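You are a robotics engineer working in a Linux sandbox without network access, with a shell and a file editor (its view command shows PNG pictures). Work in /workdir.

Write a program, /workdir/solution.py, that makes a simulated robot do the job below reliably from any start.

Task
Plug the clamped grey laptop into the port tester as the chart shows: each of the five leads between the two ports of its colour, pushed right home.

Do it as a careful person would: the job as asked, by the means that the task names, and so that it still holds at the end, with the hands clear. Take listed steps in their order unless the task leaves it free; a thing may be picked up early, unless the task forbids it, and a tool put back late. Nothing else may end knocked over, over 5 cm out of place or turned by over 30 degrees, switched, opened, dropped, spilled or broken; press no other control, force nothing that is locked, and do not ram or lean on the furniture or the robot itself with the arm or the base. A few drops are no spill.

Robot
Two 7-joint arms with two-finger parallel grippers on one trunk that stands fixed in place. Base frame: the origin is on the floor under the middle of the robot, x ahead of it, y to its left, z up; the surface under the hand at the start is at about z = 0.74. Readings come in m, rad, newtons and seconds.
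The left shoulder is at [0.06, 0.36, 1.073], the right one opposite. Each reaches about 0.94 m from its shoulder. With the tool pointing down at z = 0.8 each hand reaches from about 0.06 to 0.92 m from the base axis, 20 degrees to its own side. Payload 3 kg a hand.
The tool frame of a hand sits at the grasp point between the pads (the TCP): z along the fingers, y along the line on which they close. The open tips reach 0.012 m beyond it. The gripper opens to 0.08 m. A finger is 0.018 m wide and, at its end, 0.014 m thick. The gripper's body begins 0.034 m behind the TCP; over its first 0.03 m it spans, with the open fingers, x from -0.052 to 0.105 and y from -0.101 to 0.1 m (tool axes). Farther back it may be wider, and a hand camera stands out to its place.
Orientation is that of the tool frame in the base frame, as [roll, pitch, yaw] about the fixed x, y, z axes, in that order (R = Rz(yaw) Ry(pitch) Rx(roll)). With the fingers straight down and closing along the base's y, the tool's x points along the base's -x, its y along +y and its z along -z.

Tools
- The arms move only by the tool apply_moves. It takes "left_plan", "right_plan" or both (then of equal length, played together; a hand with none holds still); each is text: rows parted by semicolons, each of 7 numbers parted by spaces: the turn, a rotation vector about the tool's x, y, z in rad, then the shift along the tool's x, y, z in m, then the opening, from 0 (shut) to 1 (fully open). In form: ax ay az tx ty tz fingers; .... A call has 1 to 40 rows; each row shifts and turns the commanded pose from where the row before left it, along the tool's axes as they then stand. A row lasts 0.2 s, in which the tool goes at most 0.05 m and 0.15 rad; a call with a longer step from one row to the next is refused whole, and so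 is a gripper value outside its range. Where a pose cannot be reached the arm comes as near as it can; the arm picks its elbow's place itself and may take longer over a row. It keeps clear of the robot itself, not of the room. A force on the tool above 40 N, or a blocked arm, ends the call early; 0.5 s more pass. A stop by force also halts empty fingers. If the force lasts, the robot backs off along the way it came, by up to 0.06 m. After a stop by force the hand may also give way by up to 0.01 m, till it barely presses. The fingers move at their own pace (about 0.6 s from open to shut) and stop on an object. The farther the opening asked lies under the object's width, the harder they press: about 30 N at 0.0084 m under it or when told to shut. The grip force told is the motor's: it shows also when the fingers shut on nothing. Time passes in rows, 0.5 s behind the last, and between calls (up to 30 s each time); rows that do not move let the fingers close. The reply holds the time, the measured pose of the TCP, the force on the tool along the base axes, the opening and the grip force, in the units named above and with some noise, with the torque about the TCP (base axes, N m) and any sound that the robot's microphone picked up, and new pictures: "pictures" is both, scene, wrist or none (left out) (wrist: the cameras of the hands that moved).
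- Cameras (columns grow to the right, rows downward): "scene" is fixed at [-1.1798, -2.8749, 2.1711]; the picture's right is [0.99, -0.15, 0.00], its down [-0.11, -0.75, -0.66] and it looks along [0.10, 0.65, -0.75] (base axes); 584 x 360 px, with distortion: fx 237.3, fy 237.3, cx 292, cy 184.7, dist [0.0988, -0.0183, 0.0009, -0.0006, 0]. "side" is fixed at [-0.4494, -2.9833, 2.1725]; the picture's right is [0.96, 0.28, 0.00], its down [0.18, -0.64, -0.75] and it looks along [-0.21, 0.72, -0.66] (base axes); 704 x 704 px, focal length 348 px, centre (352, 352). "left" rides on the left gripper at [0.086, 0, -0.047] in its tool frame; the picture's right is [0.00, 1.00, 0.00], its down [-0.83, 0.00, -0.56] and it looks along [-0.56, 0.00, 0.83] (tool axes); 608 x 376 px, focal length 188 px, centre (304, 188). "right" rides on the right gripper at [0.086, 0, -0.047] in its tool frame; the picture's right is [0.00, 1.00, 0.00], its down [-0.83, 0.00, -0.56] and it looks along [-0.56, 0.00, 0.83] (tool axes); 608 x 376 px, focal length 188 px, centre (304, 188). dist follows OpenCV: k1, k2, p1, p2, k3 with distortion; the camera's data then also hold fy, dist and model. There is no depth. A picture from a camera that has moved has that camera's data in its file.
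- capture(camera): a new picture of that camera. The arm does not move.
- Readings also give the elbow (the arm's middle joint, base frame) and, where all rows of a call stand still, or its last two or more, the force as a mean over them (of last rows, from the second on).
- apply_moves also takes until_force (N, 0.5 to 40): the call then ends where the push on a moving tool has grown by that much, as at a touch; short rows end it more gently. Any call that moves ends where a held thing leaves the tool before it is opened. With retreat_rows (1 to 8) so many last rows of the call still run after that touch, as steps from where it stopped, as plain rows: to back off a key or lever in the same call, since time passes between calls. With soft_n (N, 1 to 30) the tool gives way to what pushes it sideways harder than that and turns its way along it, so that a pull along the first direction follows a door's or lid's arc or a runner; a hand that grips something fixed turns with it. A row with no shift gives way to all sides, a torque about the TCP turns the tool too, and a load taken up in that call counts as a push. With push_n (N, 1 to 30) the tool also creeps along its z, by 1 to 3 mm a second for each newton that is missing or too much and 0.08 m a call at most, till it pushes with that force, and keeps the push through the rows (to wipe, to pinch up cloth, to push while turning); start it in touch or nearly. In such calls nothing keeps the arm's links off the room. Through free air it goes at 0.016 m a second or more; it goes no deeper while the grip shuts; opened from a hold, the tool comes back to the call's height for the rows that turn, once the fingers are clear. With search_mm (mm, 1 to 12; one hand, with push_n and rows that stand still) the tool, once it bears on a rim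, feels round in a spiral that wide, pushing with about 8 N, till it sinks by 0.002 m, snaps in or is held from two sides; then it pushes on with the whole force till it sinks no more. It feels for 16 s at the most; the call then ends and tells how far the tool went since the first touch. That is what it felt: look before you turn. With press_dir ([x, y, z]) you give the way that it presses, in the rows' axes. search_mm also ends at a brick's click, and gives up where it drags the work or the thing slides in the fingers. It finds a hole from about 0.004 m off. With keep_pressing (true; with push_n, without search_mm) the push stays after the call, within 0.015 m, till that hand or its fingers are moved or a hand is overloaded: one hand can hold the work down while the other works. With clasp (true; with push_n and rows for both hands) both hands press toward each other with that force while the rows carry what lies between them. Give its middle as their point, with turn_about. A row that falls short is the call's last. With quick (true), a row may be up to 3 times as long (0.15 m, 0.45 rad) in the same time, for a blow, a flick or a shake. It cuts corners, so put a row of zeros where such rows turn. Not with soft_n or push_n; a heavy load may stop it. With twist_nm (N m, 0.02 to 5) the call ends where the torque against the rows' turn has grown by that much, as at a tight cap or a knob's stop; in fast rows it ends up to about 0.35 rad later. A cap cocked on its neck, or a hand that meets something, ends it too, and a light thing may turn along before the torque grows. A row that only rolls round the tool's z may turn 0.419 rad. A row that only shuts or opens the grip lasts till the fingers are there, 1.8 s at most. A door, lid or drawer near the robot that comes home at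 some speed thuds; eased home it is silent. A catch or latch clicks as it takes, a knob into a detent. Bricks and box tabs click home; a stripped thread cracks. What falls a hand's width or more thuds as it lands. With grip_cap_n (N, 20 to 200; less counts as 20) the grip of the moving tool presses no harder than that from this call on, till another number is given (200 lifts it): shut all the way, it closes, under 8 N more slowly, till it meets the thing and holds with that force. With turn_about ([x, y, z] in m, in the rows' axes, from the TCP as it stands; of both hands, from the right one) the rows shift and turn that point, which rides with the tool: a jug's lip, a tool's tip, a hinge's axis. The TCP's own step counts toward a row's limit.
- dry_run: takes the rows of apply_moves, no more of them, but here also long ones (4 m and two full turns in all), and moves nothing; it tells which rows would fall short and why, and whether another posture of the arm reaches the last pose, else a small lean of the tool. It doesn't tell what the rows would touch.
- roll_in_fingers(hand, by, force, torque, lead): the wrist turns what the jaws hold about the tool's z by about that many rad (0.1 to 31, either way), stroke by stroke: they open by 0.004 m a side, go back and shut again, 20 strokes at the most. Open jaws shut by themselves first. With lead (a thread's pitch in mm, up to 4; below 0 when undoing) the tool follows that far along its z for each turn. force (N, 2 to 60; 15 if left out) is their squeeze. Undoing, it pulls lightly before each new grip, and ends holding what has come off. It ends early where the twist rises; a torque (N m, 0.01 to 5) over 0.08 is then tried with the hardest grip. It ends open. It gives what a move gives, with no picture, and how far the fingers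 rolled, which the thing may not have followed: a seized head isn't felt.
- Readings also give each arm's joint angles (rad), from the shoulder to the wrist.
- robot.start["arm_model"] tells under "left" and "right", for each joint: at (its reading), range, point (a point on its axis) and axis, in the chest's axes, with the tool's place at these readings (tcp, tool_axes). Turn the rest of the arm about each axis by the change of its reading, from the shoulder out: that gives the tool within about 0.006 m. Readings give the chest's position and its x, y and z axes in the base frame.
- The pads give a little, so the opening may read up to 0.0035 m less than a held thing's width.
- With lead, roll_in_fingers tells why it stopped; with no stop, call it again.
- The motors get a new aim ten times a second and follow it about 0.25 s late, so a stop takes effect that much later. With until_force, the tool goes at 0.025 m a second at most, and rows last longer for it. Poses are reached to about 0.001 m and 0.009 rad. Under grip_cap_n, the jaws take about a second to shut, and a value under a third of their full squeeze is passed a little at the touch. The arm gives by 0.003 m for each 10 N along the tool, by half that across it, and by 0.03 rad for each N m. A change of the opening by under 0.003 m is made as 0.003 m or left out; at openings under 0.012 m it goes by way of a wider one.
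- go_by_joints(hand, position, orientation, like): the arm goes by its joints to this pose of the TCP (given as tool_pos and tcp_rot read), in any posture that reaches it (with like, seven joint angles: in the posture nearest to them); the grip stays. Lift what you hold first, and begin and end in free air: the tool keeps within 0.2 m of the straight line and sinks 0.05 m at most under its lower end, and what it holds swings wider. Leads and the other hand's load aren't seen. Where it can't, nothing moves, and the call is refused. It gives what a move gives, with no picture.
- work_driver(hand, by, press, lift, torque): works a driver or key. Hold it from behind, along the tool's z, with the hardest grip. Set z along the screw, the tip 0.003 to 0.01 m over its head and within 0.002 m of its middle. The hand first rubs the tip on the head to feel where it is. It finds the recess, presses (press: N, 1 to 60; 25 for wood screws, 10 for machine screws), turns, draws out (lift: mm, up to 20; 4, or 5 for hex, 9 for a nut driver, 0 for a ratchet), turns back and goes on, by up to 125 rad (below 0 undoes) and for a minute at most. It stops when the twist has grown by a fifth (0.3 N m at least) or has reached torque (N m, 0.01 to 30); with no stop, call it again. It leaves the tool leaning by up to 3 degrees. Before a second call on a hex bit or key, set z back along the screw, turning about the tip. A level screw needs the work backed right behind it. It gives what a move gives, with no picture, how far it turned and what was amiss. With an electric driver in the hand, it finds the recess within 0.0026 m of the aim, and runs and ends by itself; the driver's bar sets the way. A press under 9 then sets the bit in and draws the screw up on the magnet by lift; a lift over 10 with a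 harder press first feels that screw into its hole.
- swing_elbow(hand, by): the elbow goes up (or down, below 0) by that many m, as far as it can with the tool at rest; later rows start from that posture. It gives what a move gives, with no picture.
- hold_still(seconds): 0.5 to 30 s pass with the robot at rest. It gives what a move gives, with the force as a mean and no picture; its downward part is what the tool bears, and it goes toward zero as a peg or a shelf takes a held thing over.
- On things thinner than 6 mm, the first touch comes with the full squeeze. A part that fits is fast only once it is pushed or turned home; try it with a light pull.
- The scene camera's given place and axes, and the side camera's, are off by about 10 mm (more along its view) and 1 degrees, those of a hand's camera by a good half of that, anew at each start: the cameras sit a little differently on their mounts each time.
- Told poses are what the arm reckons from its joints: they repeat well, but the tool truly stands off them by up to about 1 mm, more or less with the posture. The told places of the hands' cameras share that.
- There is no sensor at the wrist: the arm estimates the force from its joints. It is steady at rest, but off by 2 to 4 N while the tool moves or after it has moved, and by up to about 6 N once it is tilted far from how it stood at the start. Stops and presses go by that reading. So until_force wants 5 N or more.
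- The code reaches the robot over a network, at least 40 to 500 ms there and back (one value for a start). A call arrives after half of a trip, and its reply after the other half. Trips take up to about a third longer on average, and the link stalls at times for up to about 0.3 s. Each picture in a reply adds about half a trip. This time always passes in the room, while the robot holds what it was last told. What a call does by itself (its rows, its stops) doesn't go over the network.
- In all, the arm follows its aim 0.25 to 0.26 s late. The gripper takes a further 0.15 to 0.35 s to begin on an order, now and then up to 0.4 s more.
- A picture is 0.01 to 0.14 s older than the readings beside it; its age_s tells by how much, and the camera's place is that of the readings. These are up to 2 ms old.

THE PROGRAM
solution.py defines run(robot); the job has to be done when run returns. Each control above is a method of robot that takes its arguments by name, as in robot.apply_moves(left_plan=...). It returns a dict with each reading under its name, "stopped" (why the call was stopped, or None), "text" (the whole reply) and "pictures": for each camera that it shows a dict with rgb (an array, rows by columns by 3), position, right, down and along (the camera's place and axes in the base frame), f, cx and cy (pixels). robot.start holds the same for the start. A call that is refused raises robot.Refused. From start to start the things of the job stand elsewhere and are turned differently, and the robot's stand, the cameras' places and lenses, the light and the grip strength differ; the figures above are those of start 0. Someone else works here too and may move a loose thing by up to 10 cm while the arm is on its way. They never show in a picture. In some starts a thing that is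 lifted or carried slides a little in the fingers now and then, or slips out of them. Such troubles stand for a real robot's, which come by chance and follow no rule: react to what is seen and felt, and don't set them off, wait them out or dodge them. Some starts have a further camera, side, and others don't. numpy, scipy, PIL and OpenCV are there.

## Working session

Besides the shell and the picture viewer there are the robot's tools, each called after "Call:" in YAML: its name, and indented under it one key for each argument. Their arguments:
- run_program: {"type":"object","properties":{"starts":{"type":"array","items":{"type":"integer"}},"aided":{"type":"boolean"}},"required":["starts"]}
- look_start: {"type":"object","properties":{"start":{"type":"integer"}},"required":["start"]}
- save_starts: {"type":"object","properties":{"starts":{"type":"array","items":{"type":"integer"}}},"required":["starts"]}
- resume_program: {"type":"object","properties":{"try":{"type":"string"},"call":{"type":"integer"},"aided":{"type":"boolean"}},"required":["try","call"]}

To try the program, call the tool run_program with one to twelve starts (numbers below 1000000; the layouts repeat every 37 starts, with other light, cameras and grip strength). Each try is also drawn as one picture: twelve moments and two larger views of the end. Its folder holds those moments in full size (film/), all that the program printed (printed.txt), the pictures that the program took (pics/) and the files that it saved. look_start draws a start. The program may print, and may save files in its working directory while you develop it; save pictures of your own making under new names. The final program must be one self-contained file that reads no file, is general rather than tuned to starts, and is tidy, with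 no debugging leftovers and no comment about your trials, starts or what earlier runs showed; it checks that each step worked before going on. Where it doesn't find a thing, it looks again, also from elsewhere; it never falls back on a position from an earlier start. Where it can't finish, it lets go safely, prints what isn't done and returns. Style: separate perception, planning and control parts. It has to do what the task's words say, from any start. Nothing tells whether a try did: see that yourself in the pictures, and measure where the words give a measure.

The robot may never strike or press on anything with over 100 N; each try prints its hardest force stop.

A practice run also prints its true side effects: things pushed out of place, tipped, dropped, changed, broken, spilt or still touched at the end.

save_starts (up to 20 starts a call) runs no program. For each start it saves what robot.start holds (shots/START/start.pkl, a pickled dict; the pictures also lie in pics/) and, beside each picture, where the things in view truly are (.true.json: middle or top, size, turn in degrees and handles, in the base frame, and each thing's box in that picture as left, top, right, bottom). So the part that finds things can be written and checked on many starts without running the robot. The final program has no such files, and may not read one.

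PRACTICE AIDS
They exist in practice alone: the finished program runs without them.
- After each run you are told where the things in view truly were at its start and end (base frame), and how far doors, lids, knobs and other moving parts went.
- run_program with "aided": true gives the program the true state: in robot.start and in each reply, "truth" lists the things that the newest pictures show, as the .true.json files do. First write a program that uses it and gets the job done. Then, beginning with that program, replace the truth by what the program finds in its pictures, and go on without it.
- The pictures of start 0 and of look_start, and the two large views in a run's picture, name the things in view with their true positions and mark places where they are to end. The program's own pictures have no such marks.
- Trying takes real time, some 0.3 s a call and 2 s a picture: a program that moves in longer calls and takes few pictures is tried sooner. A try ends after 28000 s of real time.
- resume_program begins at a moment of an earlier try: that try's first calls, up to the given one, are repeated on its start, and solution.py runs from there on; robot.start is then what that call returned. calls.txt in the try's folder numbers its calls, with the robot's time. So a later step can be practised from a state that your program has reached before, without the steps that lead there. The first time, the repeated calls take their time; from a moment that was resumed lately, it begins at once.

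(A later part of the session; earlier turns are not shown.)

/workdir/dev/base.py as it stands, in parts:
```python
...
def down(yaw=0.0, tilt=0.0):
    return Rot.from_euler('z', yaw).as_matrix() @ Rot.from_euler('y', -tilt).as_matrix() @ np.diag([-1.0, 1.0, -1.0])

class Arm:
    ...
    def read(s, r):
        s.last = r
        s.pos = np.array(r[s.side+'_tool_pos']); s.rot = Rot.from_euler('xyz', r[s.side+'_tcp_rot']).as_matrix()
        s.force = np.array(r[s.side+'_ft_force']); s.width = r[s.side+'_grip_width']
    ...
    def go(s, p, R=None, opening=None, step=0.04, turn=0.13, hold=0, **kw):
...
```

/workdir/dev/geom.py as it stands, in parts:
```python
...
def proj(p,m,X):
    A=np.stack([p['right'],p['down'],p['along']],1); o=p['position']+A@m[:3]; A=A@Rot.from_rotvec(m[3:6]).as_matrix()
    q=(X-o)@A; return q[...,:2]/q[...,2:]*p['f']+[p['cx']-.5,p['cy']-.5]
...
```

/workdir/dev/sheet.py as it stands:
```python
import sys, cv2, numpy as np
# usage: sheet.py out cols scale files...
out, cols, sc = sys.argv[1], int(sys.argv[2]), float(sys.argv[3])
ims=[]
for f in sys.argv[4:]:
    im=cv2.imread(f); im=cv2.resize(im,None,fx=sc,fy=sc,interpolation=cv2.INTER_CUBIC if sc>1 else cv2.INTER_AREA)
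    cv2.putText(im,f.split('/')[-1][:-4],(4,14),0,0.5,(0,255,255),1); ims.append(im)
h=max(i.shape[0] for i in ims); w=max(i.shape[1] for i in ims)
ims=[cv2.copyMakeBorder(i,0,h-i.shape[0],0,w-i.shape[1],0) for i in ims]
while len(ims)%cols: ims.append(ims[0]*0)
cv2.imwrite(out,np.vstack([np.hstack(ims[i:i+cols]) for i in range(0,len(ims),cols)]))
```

```bash
cd /workdir; grep -E "^(right t|OFFSET|STEP|[0-9])" runs/007_start0/printed.txt | grep -A1 -B1 -E "OFFSET|^[0-9]" | cut -c1-220; grep STEP runs/007_start0/printed.txt;  python3 dev/sheet.py view/a.png 3 1 $(ls runs/007_start0/pics/*.png | grep -v /000_ )
```

```text
right t 7.4 err [ 0.  -0.8  0.3] rot [-0.0036  0.0024 -0.0018] F [ 0.7 -0.5  1.2] w 0.0162 None
30.1
right t 9.6 err [-0.1 -0.6  1. ] rot [-0.002   0.     -0.0018] F [ 0.8  0.1 -0.8] w 0.0162 None
--
right t 25.1 err [-10.1  -0.3   0.8] rot [-0.0004  0.     -0.0016] F [ 1.6 -0.3 -0.3] w 0.0162 stopped in row 7 (right hand): the force on the tool changed by as much as was asked; the commanded pose now lies on the row'
OFFSET 0 0 nose depth 1.9 yz [-0.3  0.8] []
right t 26.4 err [-1.2  0.1 -0.2] rot [ 0.     0.002 -0.   ] F [ 0.9 -0.3  1.2] w 0.0162 None
--
right t 29.8 err [-12.6  -0.3   0.2] rot [0. 0. 0.] F [0.9 1.2 1.6] w 0.0162 stopped in row 5 (right hand): the force on the tool changed by as much as was asked; the commanded pose now lies on the row's line, as far alo
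OFFSET 1 0 nose depth -0.6 yz [0.7 0.2] []
right t 31.1 err [-0.1  0.6 -0.4] rot [ 0.     0.002 -0.   ] F [ 1.3 -0.4  1.3] w 0.0162 None
--
right t 34.2 err [-11.8   0.1   0. ] rot [-0.0002 -0.002  -0.    ] F [0.8 2.1 1.9] w 0.0162 stopped in row 5 (right hand): the force on the tool changed by as much as was asked; the commanded pose now lies on the row's l
OFFSET -1 0 nose depth 0.2 yz [-0.9  0. ] []
right t 35.5 err [-0.8  0.  -0.5] rot [0.    0.004 0.   ] F [ 1.2 -0.5 -0.3] w 0.0162 None
--
right t 39.0 err [-12.2   0.2  -0.4] rot [0.    0.004 0.   ] F [-0.9 -0.3 -0.6] w 0.0162 stopped in row 6 (right hand): the force on the tool changed by as much as was asked; the commanded pose now lies on the row's line
OFFSET 2 0 nose depth -0.2 yz [ 2.2 -0.4] []
right t 40.4 err [ 0.1 -0.1  0. ] rot [0. 0. 0.] F [-0.3  1.4 -1.2] w 0.0162 None
--
right t 43.8 err [-11.6   0.6   0.2] rot [0. 0. 0.] F [1.  2.3 0.9] w 0.0162 stopped in row 6 (right hand): the force on the tool changed by as much as was asked; the commanded pose now lies on the row's line, as far alo
OFFSET -2 0 nose depth 0.4 yz [-1.4  0.2] []
right t 45.1 err [ 0.3 -0.8 -0.2] rot [0. 0. 0.] F [1.4 0.7 1.1] w 0.0162 None
--
right t 48.6 err [-12.1  -0.6  -0.3] rot [0. 0. 0.] F [-1.  -0.1  1.3] w 0.0162 stopped in row 6 (right hand): the force on the tool changed by as much as was asked; the commanded pose now lies on the row's line, as far 
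OFFSET 3 0 nose depth -0.1 yz [ 2.4 -0.3] []
right t 49.9 err [-0.5 -0.4 -0.2] rot [0. 0. 0.] F [1.8 0.6 0.4] w 0.0162 None
--
right t 53.2 err [-12.3   0.    0.1] rot [0. 0. 0.] F [-0.1  0.2 -0.5] w 0.0162 stopped in row 6 (right hand): the force on the tool changed by as much as was asked; the commanded pose now lies on the row's line, as far 
OFFSET -3 0 nose depth -0.3 yz [-3.   0.1] []
right t 54.5 err [-0.2 -0.6 -0.1] rot [0. 0. 0.] F [ 0.9  0.2 -1.6] w 0.0162 None
--
right t 57.9 err [-11.1  -0.1  -0.1] rot [0. 0. 0.] F [ 0.5  1.8 -1. ] w 0.0162 stopped in row 6 (right hand): the force on the tool changed by as much as was asked; the commanded pose now lies on the row's line, as far 
OFFSET 0 1 nose depth 0.9 yz [-0.1  0.9] []
right t 59.2 err [-0.7 -0.3 -0.1] rot [0. 0. 0.] F [ 1.3  0.3 -0.3] w 0.0162 None
--
right t 62.5 err [-11.2  -0.4   0.1] rot [-0.    -0.002 -0.   ] F [1.3 2.1 0.3] w 0.0162 stopped in row 6 (right hand): the force on the tool changed by as much as was asked; the commanded pose now lies on the row's line
OFFSET 0 -1 nose depth 0.8 yz [-0.4 -0.9] []
right t 63.8 err [-0.5  0.3 -0.2] rot [0.    0.002 0.   ] F [2.1 1.2 0.9] w 0.0162 None
--
right t 67.1 err [-12.2   0.2   0.1] rot [0.    0.002 0.   ] F [0.2 0.9 0.7] w 0.0162 stopped in row 6 (right hand): the force on the tool changed by as much as was asked; the commanded pose now lies on the row's line, a
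OFFSET 0 2 nose depth -0.2 yz [0.2 2.1] []
right t 68.4 err [ 0.2  0.5 -0.1] rot [0. 0. 0.] F [ 0.7 -0.1  0.7] w 0.0162 None
--
right t 71.6 err [-11.    0.   -0.9] rot [0. 0. 0.] F [ 1.2  1.2 -0.3] w 0.0162 stopped in row 5 (right hand): the force on the tool changed by as much as was asked; the commanded pose now lies on the row's line, as far 
OFFSET 0 -2 nose depth 1.0 yz [ 0.  -2.9] []
right t 73.0 err [-0.7 -0.1  0.5] rot [0. 0. 0.] F [2.  1.5 0.5] w 0.0162 None
--
right t 76.3 err [-12.1  -0.2   1. ] rot [0. 0. 0.] F [-1.   0.1 -0.5] w 0.0162 stopped in row 6 (right hand): the force on the tool changed by as much as was asked; the commanded pose now lies on the row's line, as far 
OFFSET 0 3 nose depth -0.1 yz [-0.2  4. ] []
right t 77.6 err [ 0.7  0.7 -0.4] rot [0. 0. 0.] F [ 1.2 -0.5 -0.1] w 0.0162 None
--
right t 80.9 err [-11.6   0.3   0.3] rot [-0.    -0.002 -0.   ] F [1.8 0.3 0.6] w 0.0162 stopped in row 5 (right hand): the force on the tool changed by as much as was asked; the commanded pose now lies on the row's line
OFFSET 0 -3 nose depth 0.4 yz [ 0.3 -2.7] []
right t 82.3 err [-0.9  0.3 -0.5] rot [0.    0.002 0.   ] F [ 1.4  0.3 -0.3] w 0.0162 None
STEP -2 depth -2.8 [-0.15, 0.88, -0.08] [-0.1, 0.06, 0.08] []
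STEP -1 depth -1.5 [-0.55, 0.17, -0.87] [-0.04, 0.06, 0.03] []
STEP 0 depth -0.8 [-0.28, 0.66, -0.83] [-0.05, 0.04, 0.04] []
STEP 1 depth 0.4 [0.42, 0.72, -0.17] [-0.17, 0.09, 0.03] []
STEP 2 depth 0.9 [-1.37, 1.51, -0.94] [-0.2, 0.02, 0.03] []
STEP 3 depth 1.1 [-3.82, 0.26, -2.02] [-0.19, -0.03, -0.02] []
STEP 4 depth 2.1 [-5.86, 0.62, -1.6] [-0.19, -0.02, -0.04] []
STEP 5 depth 2.2 [-7.48, 0.08, -1.1] [-0.19, -0.03, -0.06] []
STEP 6 depth 2.5 [-9.59, -0.02, -0.3] [-0.18, -0.02, -0.04] []
STEP 7 depth 3.5 [-11.6, 0.7, 0.78] [-0.24, -0.01, -0.08] []
STEP 8 depth 3.5 [-14.89, 0.15, 3.25] [-0.24, -0.05, -0.07] []
STEP 9 depth 3.9 [-16.71, -0.11, 4.26] [-0.2, -0.06, -0.09] []
STEP 10 depth 4.6 [-19.46, -0.52, 4.96] [-0.15, -0.06, -0.08] []
STEP 11 depth 4.6 [-21.29, -0.74, 5.43] [-0.16, -0.06, -0.09] []
STEP 12 depth 4.7 [-24.53, -1.01, 6.31] [-0.16, -0.04, -0.09] []
STEP 13 depth 7.5 [-21.9, -1.38, 5.67] [0.07, 0.14, -0.14] []
STEP 14 depth 7.5 [-21.3, -2.29, 5.47] [0.07, 0.11, -0.19] []
STEP 15 depth 7.6 [-24.1, -2.41, 6.32] [0.11, 0.13, -0.15] []
STEP 16 depth 8.0 [-26.02, -2.31, 6.86] [0.01, 0.12, -0.18] [('heard', 'snap')]
STEP 17 depth 8.8 [-26.26, -3.0, 7.33] [0.01, 0.21, -0.2] []
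```

View /workdir/view/a.png

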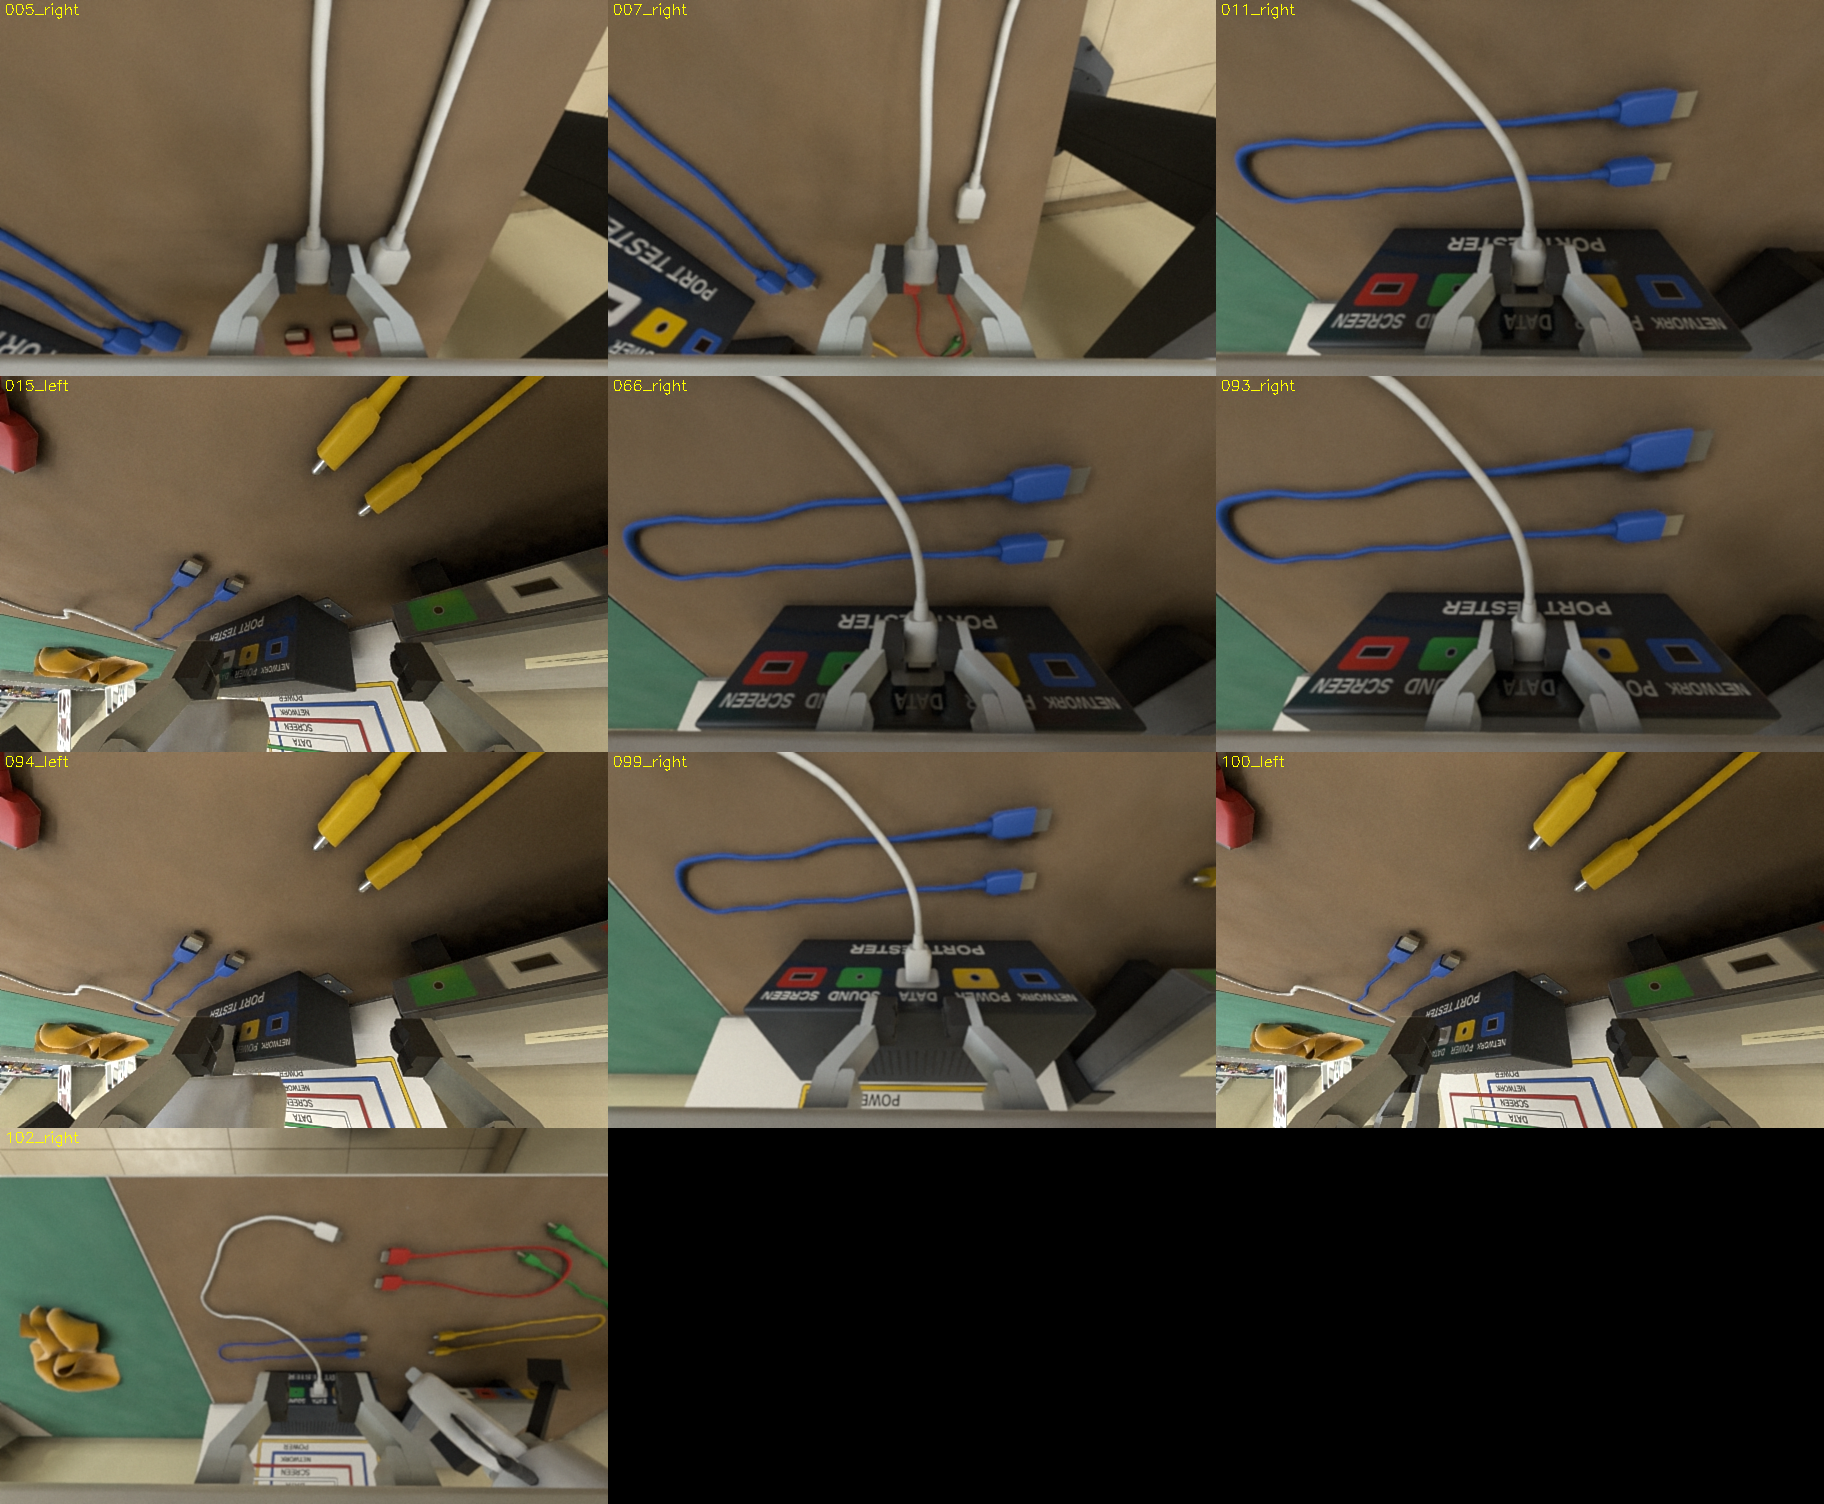

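```bash
cd /workdir; grep -m1 "stopped in row" runs/007_start0/printed.txt; cat >> dev/base.py <<'E'
    def exact(s, p, R=None, n=3):
        p=np.array(p,float); s.go(p,R,hold=1)
        for _ in range(n):
            e=p-s.pos
            if np.abs(e[1:]).max()<0.0003: break
            s.go(s.p+e*0.8,hold=1)
    def still(s, n=3, **kw):
        r = s.robot.apply_moves(**{s.side+'_plan': ';'.join([f'0 0 0 0 0 0 {s.open}']*n)}, **kw)
        s.read(r); return r
E
cat dev/base.py > solution.py; cat >> solution.py <<'E'

def run(robot):
    L, R = Arm(robot,'left'), Arm(robot,'right')
    def snap(a): return robot.capture(camera=a.side)
    h=np.radians(78); c=np.array([0.498,-0.190,0.753])
    R.go(c+[0,0,0.06],down(h),opening=0.03,hold=2)
    R.go(c,step=0.02,hold=1)
    R.go(c,opening=0,hold=4); print(R.last['right_grip_force']); snap(R)
    R.go(c+[0,0,0.05],step=0.02)
    port=np.array([0.7263,-0.1789,0.7913])
    pre=port+[-0.0225-0.004,0,0.008]
    R.go(pre+[-0.04,0,0.01],down(0),step=0.025)
    for dy,dz in [(0,0),(0,1),(0,-1),(1,0),(-1,0),(0,2),(0,-2),(2,0),(-2,0),(0,0)]:
        o=np.array([0,dy,dz])/1000
        R.exact(pre+o); snap(R); s=R.pos.copy(); p0=R.p.copy()
        log=[]
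        for k in (8,11,14,17,20):
            r=R.go(p0+[k/1000,0,0],step=0.002,hold=2)
            log.append(f"{(R.pos[0]+0.0225-port[0])*1000:.1f}:{np.round(r['right_mean force']).astype(int)}{r.get('heard','')}")
            if r.get('heard') or r['right_mean force'][0]<-24: break
        print('OFFSET',dy,dz,np.round((s-pre)[1:]*1000,1),*log)
        r=R.go(p0+[-0.008,0,0],step=0.002); print('   pulled',r.get('heard'),R.force)
    for dy,dz in [(0,0),(2,0),(0,2),(-2,-2)]:
        R.exact(pre+np.array([0,dy,dz])/1000); snap(R)
        t=R.last['t']
        r=R.still(3,push_n=26,search_mm=4,press_dir=[-1,0,0])
        print('SEARCH',dy,dz,np.round((R.pos-pre)*1000,1),R.force,r.get('heard'),r['stopped'],round(r['t']-t,1),{k:v for k,v in r.items() if k not in robot.start and k!='text'})
        R.still(3); print('  after',np.round((R.pos-pre)*1000,1),R.force)
        R.p=R.pos.copy()
        R.go(R.p+[-0.024,0,0],step=0.002)
E
```

```text
right t 25.1 err [-10.1  -0.3   0.8] rot [-0.0004  0.     -0.0016] F [ 1.6 -0.3 -0.3] w 0.0162 stopped in row 7 (right hand): the force on the tool changed by as much as was asked; the commanded pose now lies on the row's line, as far along as the tool got
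```

Call:
run_program:
  starts: [0]
  aided: true

```text
start 0: the program ran to its end; ended at 239 s after 125 calls; force stops 0; side effects: pt data lead a is still touched; picture: runs/008_start0/film.png
truly, at the start (base frame, m): yellow power lead middle [0.622, 0.183, 0.743]; yellow power plug middle [0.666, 0.049, 0.745], turned -170.0 degrees; yellow power plug middle [0.628, 0.042, 0.745], turned -170.0 degrees; blue network lead middle [0.669, -0.258, 0.743]; blue network plug middle [0.671, -0.115, 0.747], turned 7.0 degrees; blue network plug middle [0.633, -0.12, 0.747], turned 7.0 degrees; red screen lead middle [0.514, 0.058, 0.743]; red screen plug middle [0.529, -0.08, 0.745], turned -180.0 degrees; red screen plug middle [0.491, -0.08, 0.745], turned -180.0 degrees; white data lead middle [0.449, -0.322, 0.743]; white data plug middle [0.498, -0.19, 0.745], turned -12.0 degrees; white data plug middle [0.461, -0.182, 0.745], turned -12.0 degrees; green sound lead middle [0.533, 0.234, 0.742]; green sound plug middle [0.495, 0.096, 0.745], turned 157.0 degrees; green sound plug middle [0.46, 0.111, 0.745], turned 157.0 degrees
truly, at the end (base frame, m): yellow power lead middle [0.622, 0.183, 0.743]; yellow power plug middle [0.666, 0.049, 0.745], turned -170.0 degrees; yellow power plug middle [0.628, 0.042, 0.745], turned -170.0 degrees; blue network lead middle [0.669, -0.258, 0.743]; blue network plug middle [0.671, -0.115, 0.747], turned 7.0 degrees; blue network plug middle [0.633, -0.12, 0.747], turned 7.0 degrees; red screen lead middle [0.514, 0.058, 0.743]; red screen plug middle [0.529, -0.08, 0.745], turned -180.0 degrees; red screen plug middle [0.491, -0.08, 0.745], turned -180.0 degrees; white data lead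 middle [0.544, -0.283, 0.754]; white data plug middle [0.684, -0.192, 0.789], turned -90.0 degrees; green sound lead middle [0.533, 0.234, 0.742]; green sound plug middle [0.495, 0.096, 0.745], turned 157.0 degrees; green sound plug middle [0.46, 0.111, 0.745], turned 157.0 degrees; port test chart middle [0.947, -0.225, 0.873], turned -90.0 degrees
fter [14.5 -0.4  0. ] [0.1 0.9 0.5]
right t 189.8 err [1.7 0.2 0.6] rot [-0.0056  0.03    0.0017] F [ 1.2 -0.1  0.6] w 0.0162 None
right t 191.1 err [0.8 0.3 0. ] rot [-0.0056  0.03    0.0017] F [ 0.   0.  -0.1] w 0.0162 None
SEARCH 2 0 [14.8 -0.5  1.5] [-1.6  2.9  0.8] snap stopped in row 3 (right hand): it sank and bears again, or is held from two sides; the commanded pose is now the measured one 8.4 {'left_mean force': [-2.51, -0.78, -0.17], 'right_mean force': [-9.33, 0.74, 0.68], "right joints allow a turn about the tool's z of": [2.269, -4.363], 'the right tool went since the first touch': [0.0091, -0.0028, 0.0021], 'heard': 'snap', 'stopped in row 3 (right hand)': 'it sank and bears again, or is held from two sides; the commanded pose is now the measured one'}
  after [14.8 -0.4  1.5] [-0.3  2.9  0.1]
right t 204.6 err [1.1 0.2 1.6] rot [-0.0036  0.058   0.0017] F [0.8 0.6 0.2] w 0.0162 None
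right t 206.0 err [0.8 0.3 0.9] rot [-0.0036  0.058   0.0017] F [ 0.7  0.8 -0.7] w 0.0162 None
right t 207.3 err [1.7 0.2 0.5] rot [-0.0036  0.059   0.0017] F [0.  0.7 0. ] w 0.0162 None
SEARCH 0 2 [14.2 -0.1  1.7] [-2.9 -0.1  0.4] snap stopped in row 3 (right hand): it sank and bears again, or is held from two sides; the commanded pose is now the measured one 6.4 {'left_mean force': [-2.02, -0.11, 0.94], 'right_mean force': [-12.31, 0.0, 1.3], "right joints allow a turn about the tool's z of": [2.269, -4.363], 'the right tool went since the first touch': [0.0064, -0.0002, -0.0001], 'heard': 'snap', 'stopped in row 3 (right hand)': 'it sank and bears again, or is held from two sides; the commanded pose is now the measured one'}
  after [14.2 -0.1  1.7] [-2.1  0.1  0.2]
right t 218.8 err [1.5 0.1 2.2] rot [-0.0035  0.098  -0.0014] F [ 0.  -0.1  1.1] w 0.0162 None
right t 220.2 err [0.2 0.1 1.2] rot [-0.0035  0.098  -0.0014] F [ 0.4  0.3 -0.8] w 0.0162 None
right t 221.4 err [0.4 0.2 2.2] rot [-0.0035  0.098  -0.0014] F [ 0.5  0.2 -0.9] w 0.0162 None
right t 222.7 err [0.5 0.2 2. ] rot [-0.0035  0.098  -0.0014] F [-0.3  0.9 -1.4] w 0.0162 None
SEARCH -2 -2 [  6.7 -12.9  -5. ] [-4.9  2.1  2.6] None None 10.9 {'left_mean force': [-0.52, 0.85, 1.46], 'right_mean force': [-7.79, 1.39, 0.67], "right joints allow a turn about the tool's z of": [2.269, -4.363], 'the right tool went since the first touch': [0.0001, -0.0107, -0.0013]}
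  after [  6.7 -12.9  -5.1] [-4.6  2.   2.2]
right t 238.7 err [3.4 0.3 2.1] rot [-0.0035  0.098  -0.0014] F [ 0.2 -0.3  0.3] w 0.0162 None
```

```bash
cd /workdir; D=$(ls -d runs/* | tail -1); grep -E "OFFSET|pulled|SEARCH|after" $D/printed.txt | cut -c1-700; cat > dev/crops.py <<'E'
import sys, cv2, numpy as np
# usage: crops.py out cols scale x0 y0 x1 y1 files...
out, cols, sc = sys.argv[1], int(sys.argv[2]), float(sys.argv[3]); x0,y0,x1,y1=map(int,sys.argv[4:8])
ims=[]
for f in sys.argv[8:]:
    im=cv2.resize(cv2.imread(f)[y0:y1,x0:x1],None,fx=sc,fy=sc,interpolation=cv2.INTER_CUBIC)
    cv2.putText(im,f.split('/')[-1][:-4],(4,14),0,0.5,(0,255,255),1); ims.append(im)
while len(ims)%cols: ims.append(ims[0]*0)
cv2.imwrite(out,np.vstack([np.hstack(ims[i:i+cols]) for i in range(0,len(ims),cols)]))
E
python3 dev/crops.py view/a.png 5 3 270 220 360 320 $(ls $D/pics/*.png | grep -v /000_ )
```

```text
OFFSET 0 0 [0.2 0.3] 2.1:[-9  0  2] 3.5:[-12  -1   4] 6.8:[-15   0   6] 7.5:[-18  -1   7]snap
   pulled pop [0.7 0.7 0.5]
OFFSET 0 1 [0.6 0.5] 2.0:[-6  0  1] 3.6:[-10  -1   3] 6.8:[-14  -1   4] 7.8:[-17  -2   5]snap
   pulled pop [1.  1.1 1.5]
OFFSET 0 -1 [-0.3 -1.5] 2.4:[-6 -1  2] 2.8:[-13  -3   5] 2.9:[-22  -3   8] 4.9:[-27  -4   8]
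   pulled None [0.8 1.  0.4]
OFFSET 1 0 [ 0.9 -0.3] 2.1:[-7 -2  3] 3.8:[-14  -3   5] 6.9:[-16  -2   5] 7.8:[-19  -2   6]snap
   pulled pop [0.3 0.9 0.2]
OFFSET -1 0 [-1.4  0.6] 2.3:[-6  1  2] 4.1:[-11   1   2] 6.7:[-13   1   3] 9.1:[-15   1   3]snap
   pulled pop [-0.3  0.5  1. ]
OFFSET 0 2 [-0.4  1.9] 2.3:[-5  0  1] 3.9:[-10  -1   4] 6.9:[-15  -1   4] 7.6:[-18  -2   5] 9.2:[-24  -4   6]snap
   pulled pop [1.8 0.2 1.4]
OFFSET 0 -2 [ 0.6 -2.6] 0.3:[-13  -1   3] 0.3:[-23  -2   7] 1.0:[-30  -2   7]
   pulled None [-0.3  0.3 -1.2]
OFFSET 2 0 [2.  0.1] 1.0:[-10  -1   4] 1.0:[-19  -2   6] 1.3:[-27  -2   7]
   pulled None [1.6 0.8 0.8]
OFFSET -2 0 [-1.9  0.2] 1.1:[-6  0  2] 3.6:[-8  2  2] 5.7:[-13   2   4] 8.8:[-16  -1   5] 9.7:[-18   0   6]snap
   pulled pop [ 1.9  1.9 -0.3]
OFFSET 0 0 [ 0.1 -0.3] 2.8:[-5  0  2] 3.7:[-11  -3   5] 6.0:[-14  -2   5] 8.7:[-18  -2   6]snap
   pulled pop [ 1.4  0.7 -0.4]
SEARCH 0 0 [14.5 -0.4  0. ] [-0.1  1.1  0. ] snap stopped in row 3 (right hand): it sank and bears again, or is held from two sides; the commanded pose is now the measured one 6.1 {'left_mean force': [-1.79, -0.21, 0.73], 'right_mean force': [-9.82, 0.63, 1.46], "right joints allow a turn about the tool's z of": [2.269, -4.363], 'the right tool went since the first touch': [0.0071, -0.0002, 0.0008], 'heard': 'snap', 'stopped in row 3 (right hand)': 'it sank and bears again, or is held from two sides; the commanded pose is now the measured one'}
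  after [14.5 -0.4  0. ] [0.1 0.9 0.5]
SEARCH 2 0 [14.8 -0.5  1.5] [-1.6  2.9  0.8] snap stopped in row 3 (right hand): it sank and bears again, or is held from two sides; the commanded pose is now the measured one 8.4 {'left_mean force': [-2.51, -0.78, -0.17], 'right_mean force': [-9.33, 0.74, 0.68], "right joints allow a turn about the tool's z of": [2.269, -4.363], 'the right tool went since the first touch': [0.0091, -0.0028, 0.0021], 'heard': 'snap', 'stopped in row 3 (right hand)': 'it sank and bears again, or is held from two sides; the commanded pose is now the measured one'}
  after [14.8 -0.4  1.5] [-0.3  2.9  0.1]
SEARCH 0 2 [14.2 -0.1  1.7] [-2.9 -0.1  0.4] snap stopped in row 3 (right hand): it sank and bears again, or is held from two sides; the commanded pose is now the measured one 6.4 {'left_mean force': [-2.02, -0.11, 0.94], 'right_mean force': [-12.31, 0.0, 1.3], "right joints allow a turn about the tool's z of": [2.269, -4.363], 'the right tool went since the first touch': [0.0064, -0.0002, -0.0001], 'heard': 'snap', 'stopped in row 3 (right hand)': 'it sank and bears again, or is held from two sides; the commanded pose is now the measured one'}
  after [14.2 -0.1  1.7] [-2.1  0.1  0.2]
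SEARCH -2 -2 [  6.7 -12.9  -5. ] [-4.9  2.1  2.6] None None 10.9 {'left_mean force': [-0.52, 0.85, 1.46], 'right_mean force': [-7.79, 1.39, 0.67], "right joints allow a turn about the tool's z of": [2.269, -4.363], 'the right tool went since the first touch': [0.0001, -0.0107, -0.0013]}
  after [  6.7 -12.9  -5.1] [-4.6  2.   2.2]
```

View /workdir/view/a.png

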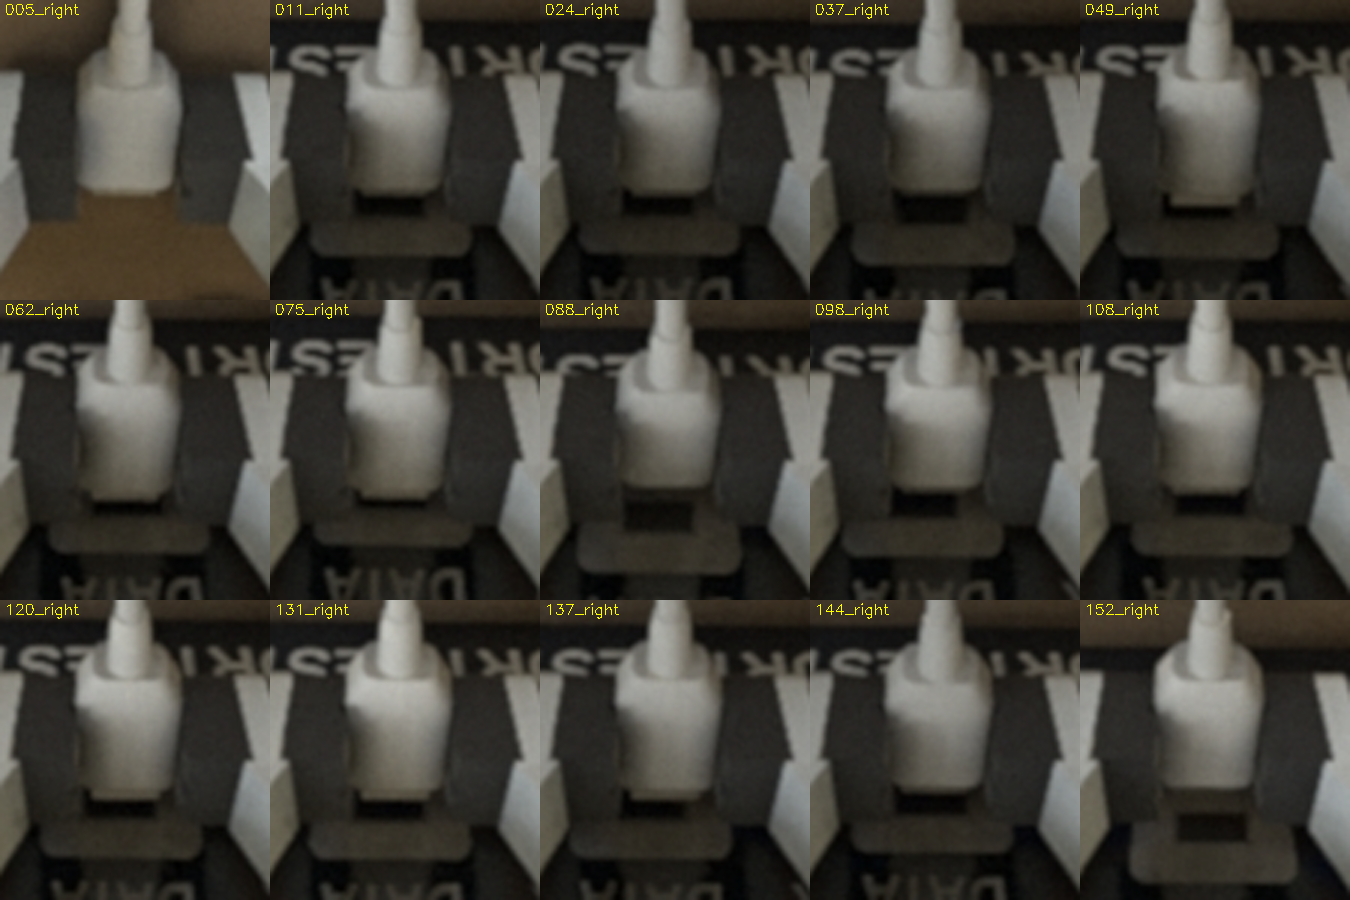

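```bash
cd /workdir; mkdir -p dev/src; cat > dev/src/10_head.py <<'E'
"""Plug the laptop into the port tester: five leads, each between the two ports of its colour.

The two rows of ports are found with the hand cameras, which are calibrated on them. Then, plug by
plug, the table is surveyed, a grasp is planned, and the plug is picked up and pushed home until it
snaps. Plugs that can't be taken as they lie are first moved to a better place.
"""
import itertools
from dataclasses import dataclass, field

import cv2
import numpy as np
from scipy.optimize import least_squares, linear_sum_assignment, minimize
from scipy.spatial.transform import Rotation

# ----------------------------------------------------------------------------------------------
# Dimensions of the things and of the hand (m)
# ----------------------------------------------------------------------------------------------


@dataclass(frozen=True)
class Kind:
    """One sort of plug. Lengths run along its axis from the middle of the whole plug."""
    width: float
    height: float
    rear: float
    front: float
    tip: float
    hole: tuple
    round_nose: bool


KINDS = {
    'yellow': Kind(0.012, 0.011, -0.013, 0.014, 0.023, (0.0065, 0.0065), True),
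    'blue': Kind(0.015, 0.014, -0.0135, 0.0115, 0.023, (0.0125, 0.009), False),
    'red': Kind(0.021, 0.011, -0.013, 0.014, 0.0225, (0.015, 0.0055), False),
    'white': Kind(0.017, 0.010, -0.0125, 0.0145, 0.0225, (0.013, 0.0055), False),
    'green': Kind(0.010, 0.010, -0.014, 0.010, 0.0235, (0.0045, 0.0045), True),
}
COLOURS = tuple(KINDS)
SLEEVE_LENGTH = 0.010
CORD_RADIUS = 0.0021

NOMINAL_TABLE_Z = 0.74
PORT_HEIGHT = 0.051
PORT_PITCH = 0.042
PLATE_SIZE = (0.031, 0.020)
DEVICE_HALF_WIDTH = 0.108
TABLE_DEPTH = 0.33

SIDES = ('left', 'right')
FULL_OPENING = 0.08
FINGER_TIP = 0.012
FINGER_WIDTH = 0.018
FINGER_THICKNESS = 0.0145
UP = np.array([0.0, 0.0, 1.0])


def heading_vector(yaw):
    return np.array([np.cos(yaw), np.sin(yaw), 0.0])


def wrap(angle):
    return (angle + np.pi) % (2 * np.pi) - np.pi


def frame(yaw, pitch=0.0, roll=0.0):
    """Axes of a thing that points along yaw, nose up by pitch."""
    return Rotation.from_euler('ZYX', [yaw, -pitch, roll]).as_matrix()


def hand_axes(yaw, tilt=0.0):
    """Tool axes with the fingers down, the camera looking along yaw, the tips swung ahead by tilt."""
    return frame(yaw, tilt) @ np.diag([-1.0, 1.0, -1.0])


E
cat > dev/src/20_view.py <<'E'
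# ----------------------------------------------------------------------------------------------
# Perception
# ----------------------------------------------------------------------------------------------

TABLE_TINT = np.array([0.513, 0.427, 0.333], np.float32)


class Camera:
    """What is learnt about a hand camera: its offset on the mount, and how it renders the table."""

    def __init__(self):
        self.mount = np.zeros(6)
        self.table_rgb = np.array([100.0, 82.0, 60.0], np.float32)


class View:
    """One picture and the geometry that goes with it."""

    def __init__(self, picture, camera):
        self.rgb = np.asarray(picture['rgb'])
        self.camera = camera
        self.told_origin = np.asarray(picture['position'], float)
        self.told_axes = np.stack([picture[name] for name in ('right', 'down', 'along')], 1)
        self.focal = picture['f']
        self.centre = np.array([picture['cx'], picture['cy']]) - 0.5
        self.cover_maps = None

    def pose(self, mount=None):
        mount = self.camera.mount if mount is None else mount
        return (self.told_origin + self.told_axes @ mount[:3],
                self.told_axes @ Rotation.from_rotvec(mount[3:]).as_matrix())

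    def project(self, points, mount=None):
        origin, axes = self.pose(mount)
        local = (points - origin) @ axes
        return local[..., :2] / np.maximum(local[..., 2:], 1e-4) * self.focal + self.centre

    def shows(self, points, border=0):
        pixels = self.project(points)
        limit = np.array(self.rgb.shape[1::-1]) - 1 - border
        return np.all((pixels >= border) & (pixels <= limit), axis=-1)

    def sample(self, image, points):
        """Values of an image of this view at a two-dimensional array of points in space."""
        pixels = np.clip(self.project(points), -9, 9999).astype(np.float32)
        return cv2.remap(image, pixels[..., 0], pixels[..., 1], cv2.INTER_LINEAR)

    def balanced(self):
        """The picture scaled so that white plastic in full light reads 1 in each channel."""
        image = cv2.GaussianBlur(self.rgb.astype(np.float32), (0, 0), 0.6) / self.camera.table_rgb
        level = image.mean(-1)
        like_table = (np.ptp(image, axis=-1) < 0.1 * level) & (level > 0.5) & (level < 1.5)
        exposure = np.median(level[like_table]) if like_table.mean() > 0.03 else 1.0
        return image * TABLE_TINT / exposure

    def cover(self, colour):
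        """For each pixel, how much of it is covered by that colour (0 to 1)."""
        if self.cover_maps is None:
            self.cover_maps = colour_cover(self.balanced())
        return self.cover_maps[colour]


def ramp(value, low, high):
    return np.clip((value - low) / (high - low), 0, 1).astype(np.float32)


def colour_cover(image):
    red, green, blue = np.moveaxis(image, -1, 0)

    def excess(more, less):
        return (more - less) / (more + less + 0.05)

    return {
        'yellow': ramp(excess(green, blue), 0.15, 0.5) * ramp(excess(red, green), -0.08, 0.0),
        'blue': ramp(excess(blue, red), -0.05, 0.38) * ramp(excess(blue, green), 0.0, 0.1)
        * ramp(blue - red, 0.02, 0.08),
        'red': ramp(excess(red, green), 0.12, 0.42),
        'white': ramp(image.min(-1), 0.40, 0.78),
        'green': ramp(excess(green, red), -0.04, 0.28) * ramp(excess(green, blue), 0.10, 0.17),
    }


def level_grid(xs, ys, z):
    x, y = np.meshgrid(xs, ys, indexing='ij')
    return np.stack([x, y, np.full_like(x, z)], -1)


def measure_table_colour(view):
    """Median colour of the bare table ahead of the robot."""
    points = level_grid(np.arange(0.44, 0.56, 0.005), np.arange(-0.2, 0.3, 0.005), NOMINAL_TABLE_Z)
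    return np.median(view.sample(view.rgb, points)[view.shows(points)], axis=0).astype(np.float32)


@dataclass
class Device:
    """A box with a row of five ports in its face. The colours run from right to left."""
    centre: np.ndarray
    yaw: float
    colours: tuple
    top: float = 0.028
    depth: float = 0.1

    @property
    def axes(self):
        return frame(self.yaw)

    def port(self, colour):
        return self.centre + self.axes[:, 1] * PORT_PITCH * (self.colours.index(colour) - 2)

    def face_points(self, middle, half_width, half_height, step):
        across, up = np.meshgrid(np.arange(-half_width, half_width + step / 2, step),
                                 np.arange(-half_height, half_height + step / 2, step))
        return middle + across[..., None] * self.axes[:, 1] + up[..., None] * UP


def find_port_rows(view):
    """Rough places of the rows of five differently coloured plates in a distant view."""
    step = 0.003
    pitch, wing = round(PORT_PITCH / step), round(0.011 / step)
    points = level_grid(np.arange(0.48, 0.88, step), np.arange(-0.55, 0.6, step),
                        NOMINAL_TABLE_Z + PORT_HEIGHT)
    slots = []
    for colour in COLOURS:
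        cover = view.sample(view.cover(colour), points)

        def beside(cells):
            return np.roll(cover, cells, 1), np.roll(cover, -cells, 1)

        plate = np.minimum(*beside(wing - 1)) - np.maximum(*beside(pitch))
        slots.append([np.roll(plate, (2 - slot) * pitch, 1) for slot in range(5)])
    slots = np.array(slots)
    score = cv2.GaussianBlur((slots.max(0).mean(0) + slots.max(1).mean(0)) / 2, (0, 0), 1.0)
    rows = []
    for _ in range(2):
        i, j = np.unravel_index(score.argmax(), score.shape)
        if score[i, j] < 0.25:
            break
        order = linear_sum_assignment(-slots[:, :, i, j].T)[1]
        rows.append(Device(points[i, j].copy(), 0.0, tuple(COLOURS[k] for k in order)))
        score[:, max(0, j - 5 * pitch):j + 5 * pitch] = 0
    return sorted(rows, key=lambda row: -row.centre[1])


def plate_template(colour, half_width, half_height, step):
    across, up = np.meshgrid(np.arange(-half_width, half_width + step / 2, step),
                             np.arange(-half_height, half_height + step / 2, step))
    kind = KINDS[colour]
    radial = np.hypot if kind.round_nose else np.maximum
    hole = radial(abs(across) / kind.hole[0], abs(up) / kind.hole[1]) < 0.5
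    plate = (abs(across) < PLATE_SIZE[0] / 2) & (abs(up) < PLATE_SIZE[1] / 2)
    return cv2.GaussianBlur((plate & ~hole).astype(np.float32), (0, 0), 0.0007 / step)


def sight_port(view, device, colour, leeway):
    """The pixel at which the middle of a port is seen, or None if it isn't seen well."""
    if not view.shows(device.port(colour), 12):
        return None
    coarse = leeway > 0.005
    step, half = (0.0005, (0.020, 0.013)) if coarse else (0.0002, (0.013, 0.008))
    template = plate_template(colour, *half, step)
    points = device.face_points(device.port(colour), half[0] + leeway, half[1] + leeway, step)
    if coarse:
        image = view.cover(colour)
    else:
        weights = {'yellow': (1, 1, -1), 'blue': (-1, 0, 2), 'red': (2, -1, 0),
                   'white': (1, 1, 1), 'green': (-1, 2, 0)}[colour]
        image = view.rgb.astype(np.float32) @ np.array(weights, np.float32)
    match = cv2.matchTemplate(view.sample(image, points), template, cv2.TM_CCOEFF_NORMED)
    _, quality, _, (column, row) = cv2.minMaxLoc(match)
    if quality < (0.6 if coarse else 0.8):
        return None
    return view.project(points[row + template.shape[0] // 2, column + template.shape[1] // 2])


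def calibrate(camera, device, views):
    """Fit the camera's mount and the device's place to the ports in the views.

    Returns the number of sightings that agree with the result.
    """
    agreeing = 0
    for leeway in (0.035, 0.008, 0.003, 0.002):
        sightings = [(view, colour, pixel) for view in views for colour in device.colours
                     if (pixel := sight_port(view, device, colour, leeway)) is not None]
        if len(sightings) < 3:
            return 0

        def misfit(values):
            trial = Device(values[6:9], values[9], device.colours)
            errors = [view.project(trial.port(colour), values[:6]) - pixel
                      for view, colour, pixel in sightings]
            priors = [values[:3] / 0.006, values[3:6] / 0.012,
                      [(values[8] - NOMINAL_TABLE_Z - PORT_HEIGHT) / 0.003]]
            return np.concatenate(errors + [0.2 * np.concatenate(priors)])

        fit = least_squares(misfit, np.r_[camera.mount, device.centre, device.yaw],
                            loss='soft_l1', f_scale=0.4, x_scale=0.01)
        camera.mount, device.centre, device.yaw = fit.x[:6], fit.x[6:9], fit.x[9]
        errors = np.linalg.norm(fit.fun[:2 * len(sightings)].reshape(-1, 2), axis=1)
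        agreeing = int((errors < 0.8).sum())
    return agreeing


E
cat > dev/src/60_arm.py <<'E'
# ----------------------------------------------------------------------------------------------
# Control
# ----------------------------------------------------------------------------------------------


class Arms:
    """Both arms: turns poses into rows, and keeps the newest readings and the sounds heard."""

    MAX_ROWS = 40

    def __init__(self, robot):
        self.robot = robot
        self.reading = robot.start
        self.cameras = {side: Camera() for side in SIDES}
        self.opening = {side: self.width(side) for side in SIDES}
        self.sounds = ''

    def position(self, side):
        return np.array(self.reading[f'{side}_tool_pos'])

    def axes(self, side):
        return Rotation.from_euler('xyz', self.reading[f'{side}_tcp_rot']).as_matrix()

    def width(self, side):
        return self.reading[f'{side}_grip_width']

    def force(self, side):
        return np.array(self.reading.get(f'{side}_mean force', self.reading[f'{side}_ft_force']))

    def look(self, side):
        return View(self.robot.capture(camera=side)['pictures'][side], self.cameras[side])

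    def rows_through(self, side, poses, step=0.045, turn=0.14):
        """Rows from the present pose through the poses (position, axes)."""
        rows = []
        position, axes = self.position(side), self.axes(side)
        for goal, goal_axes in poses:
            spin = Rotation.from_matrix(axes.T @ goal_axes).as_rotvec()
            count = int(max(np.linalg.norm(goal - position) / step, np.linalg.norm(spin) / turn)) + 1
            for _ in range(count):
                rows.append([*spin / count, *axes.T @ (goal - position) / count, self.opening[side]])
                axes = axes @ Rotation.from_rotvec(spin / count).as_matrix()
            position = goal
        return rows

    def rest_rows(self, side, count):
        return [[0.0] * 6 + [self.opening[side]]] * count

    def play(self, plans, **options):
        """Play rows for one or both hands. Returns whether they ran to their end."""
        length = max(map(len, plans.values()))
        plans = {side: rows + self.rest_rows(side, length - len(rows)) for side, rows in plans.items()}
        for first in range(0, length, self.MAX_ROWS):
            texts = {f'{side}_plan': '; '.join(
                ' '.join(f'{value:.6f}' for value in (*row[:6], min(1.0, row[6] / FULL_OPENING)))
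                for row in rows[first:first + self.MAX_ROWS]) for side, rows in plans.items()}
            self.reading = self.robot.apply_moves(**texts, **options)
            self.sounds += f" {self.reading.get('heard', '')}"
            if self.reading['stopped']:
                return False
        return True

    def move(self, side, *poses, step=0.045, rest=0, **options):
        rows = self.rows_through(side, poses, step) + self.rest_rows(side, rest)
        return self.play({side: rows}, **options)

    def move_both(self, poses):
        return self.play({side: self.rows_through(side, poses[side]) for side in poses})

    def shift(self, side, offset, step=0.045, rest=0, **options):
        return self.move(side, (self.position(side) + offset, self.axes(side)),
                         step=step, rest=rest, **options)

    def set_opening(self, side, opening):
        self.opening[side] = opening
        return self.play({side: self.rest_rows(side, 3)})


E
cat > dev/build.sh <<'E'
#!/bin/bash
# usage: build.sh [extra files...]
cd /workdir; cat dev/src/*.py "$@" > solution.py; python3 -c "import ast;ast.parse(open('solution.py').read())"
E
chmod +x dev/build.sh
cat > dev/exp_collect.py <<'E'
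import pickle
def run(robot):
    arms=Arms(robot); rec={}
    def look(side,tag):
        r=robot.capture(camera=side); rec.setdefault(tag,[]).append((side,r['pictures'][side],r.get('truth'))); return View(r['pictures'][side],arms.cameras[side])
    try:
        arms.move_both({'left':[(np.array([0.42,0.22,0.98]),hand_axes(0,0.3))],'right':[(np.array([0.42,-0.16,0.98]),hand_axes(0,0.3))]})
        views={s:look(s,'first') for s in SIDES}
        dev={}
        for s in SIDES:
            arms.cameras[s].table_rgb=measure_table_colour(views[s])
            rows=find_port_rows(views[s]); print(s,rows)
            dev[s]=rows[0 if s=='left' else -1]
        cal={s:[] for s in SIDES}
        for back,aside,up,yaw,tilt in [(0.10,0,0.08,0,0.4),(0.07,-0.04,0.06,0.5,0.35),(0.06,0,0.06,0,0.1),(0.07,0.04,0.06,-0.5,0.35),(0.06,0,0.05,0,0.7)]:
            arms.move_both({s:[(dev[s].centre+[-back,aside+(0.015 if s=='left' else -0.015),up],hand_axes(yaw,tilt))] for s in SIDES})
            print(arms.reading['stopped'])
            for s in SIDES:
                cal[s].append(look(s,'cal'))
                if len(cal[s]) in (1,5):
                    n=calibrate(arms.cameras[s],dev[s],cal[s]); print(s,n,np.round(dev[s].centre,4),round(dev[s].yaw,4),np.round(arms.cameras[s].mount,4))
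        c=(dev['left'].centre+dev['right'].centre)/2
        arms.move_both({s:[(c+[-0.17,0.17 if s=='left' else -0.17,0.17],hand_axes(0,-0.3))] for s in SIDES})
        for s in SIDES: look(s,'survey')
        arms.move_both({s:[(c+[-0.13,0.15 if s=='left' else -0.15,0.11],hand_axes(0,-0.3))] for s in SIDES})
        for s in SIDES: look(s,'survey2')
        rec['dev']={s:(dev[s].centre,dev[s].yaw,dev[s].colours) for s in SIDES}
        rec['cam']={s:(arms.cameras[s].mount,arms.cameras[s].table_rgb) for s in SIDES}
    finally:
        pickle.dump(rec,open('rec.pkl','wb'))
E
dev/build.sh dev/exp_collect.py
```

```text
(no output)
```

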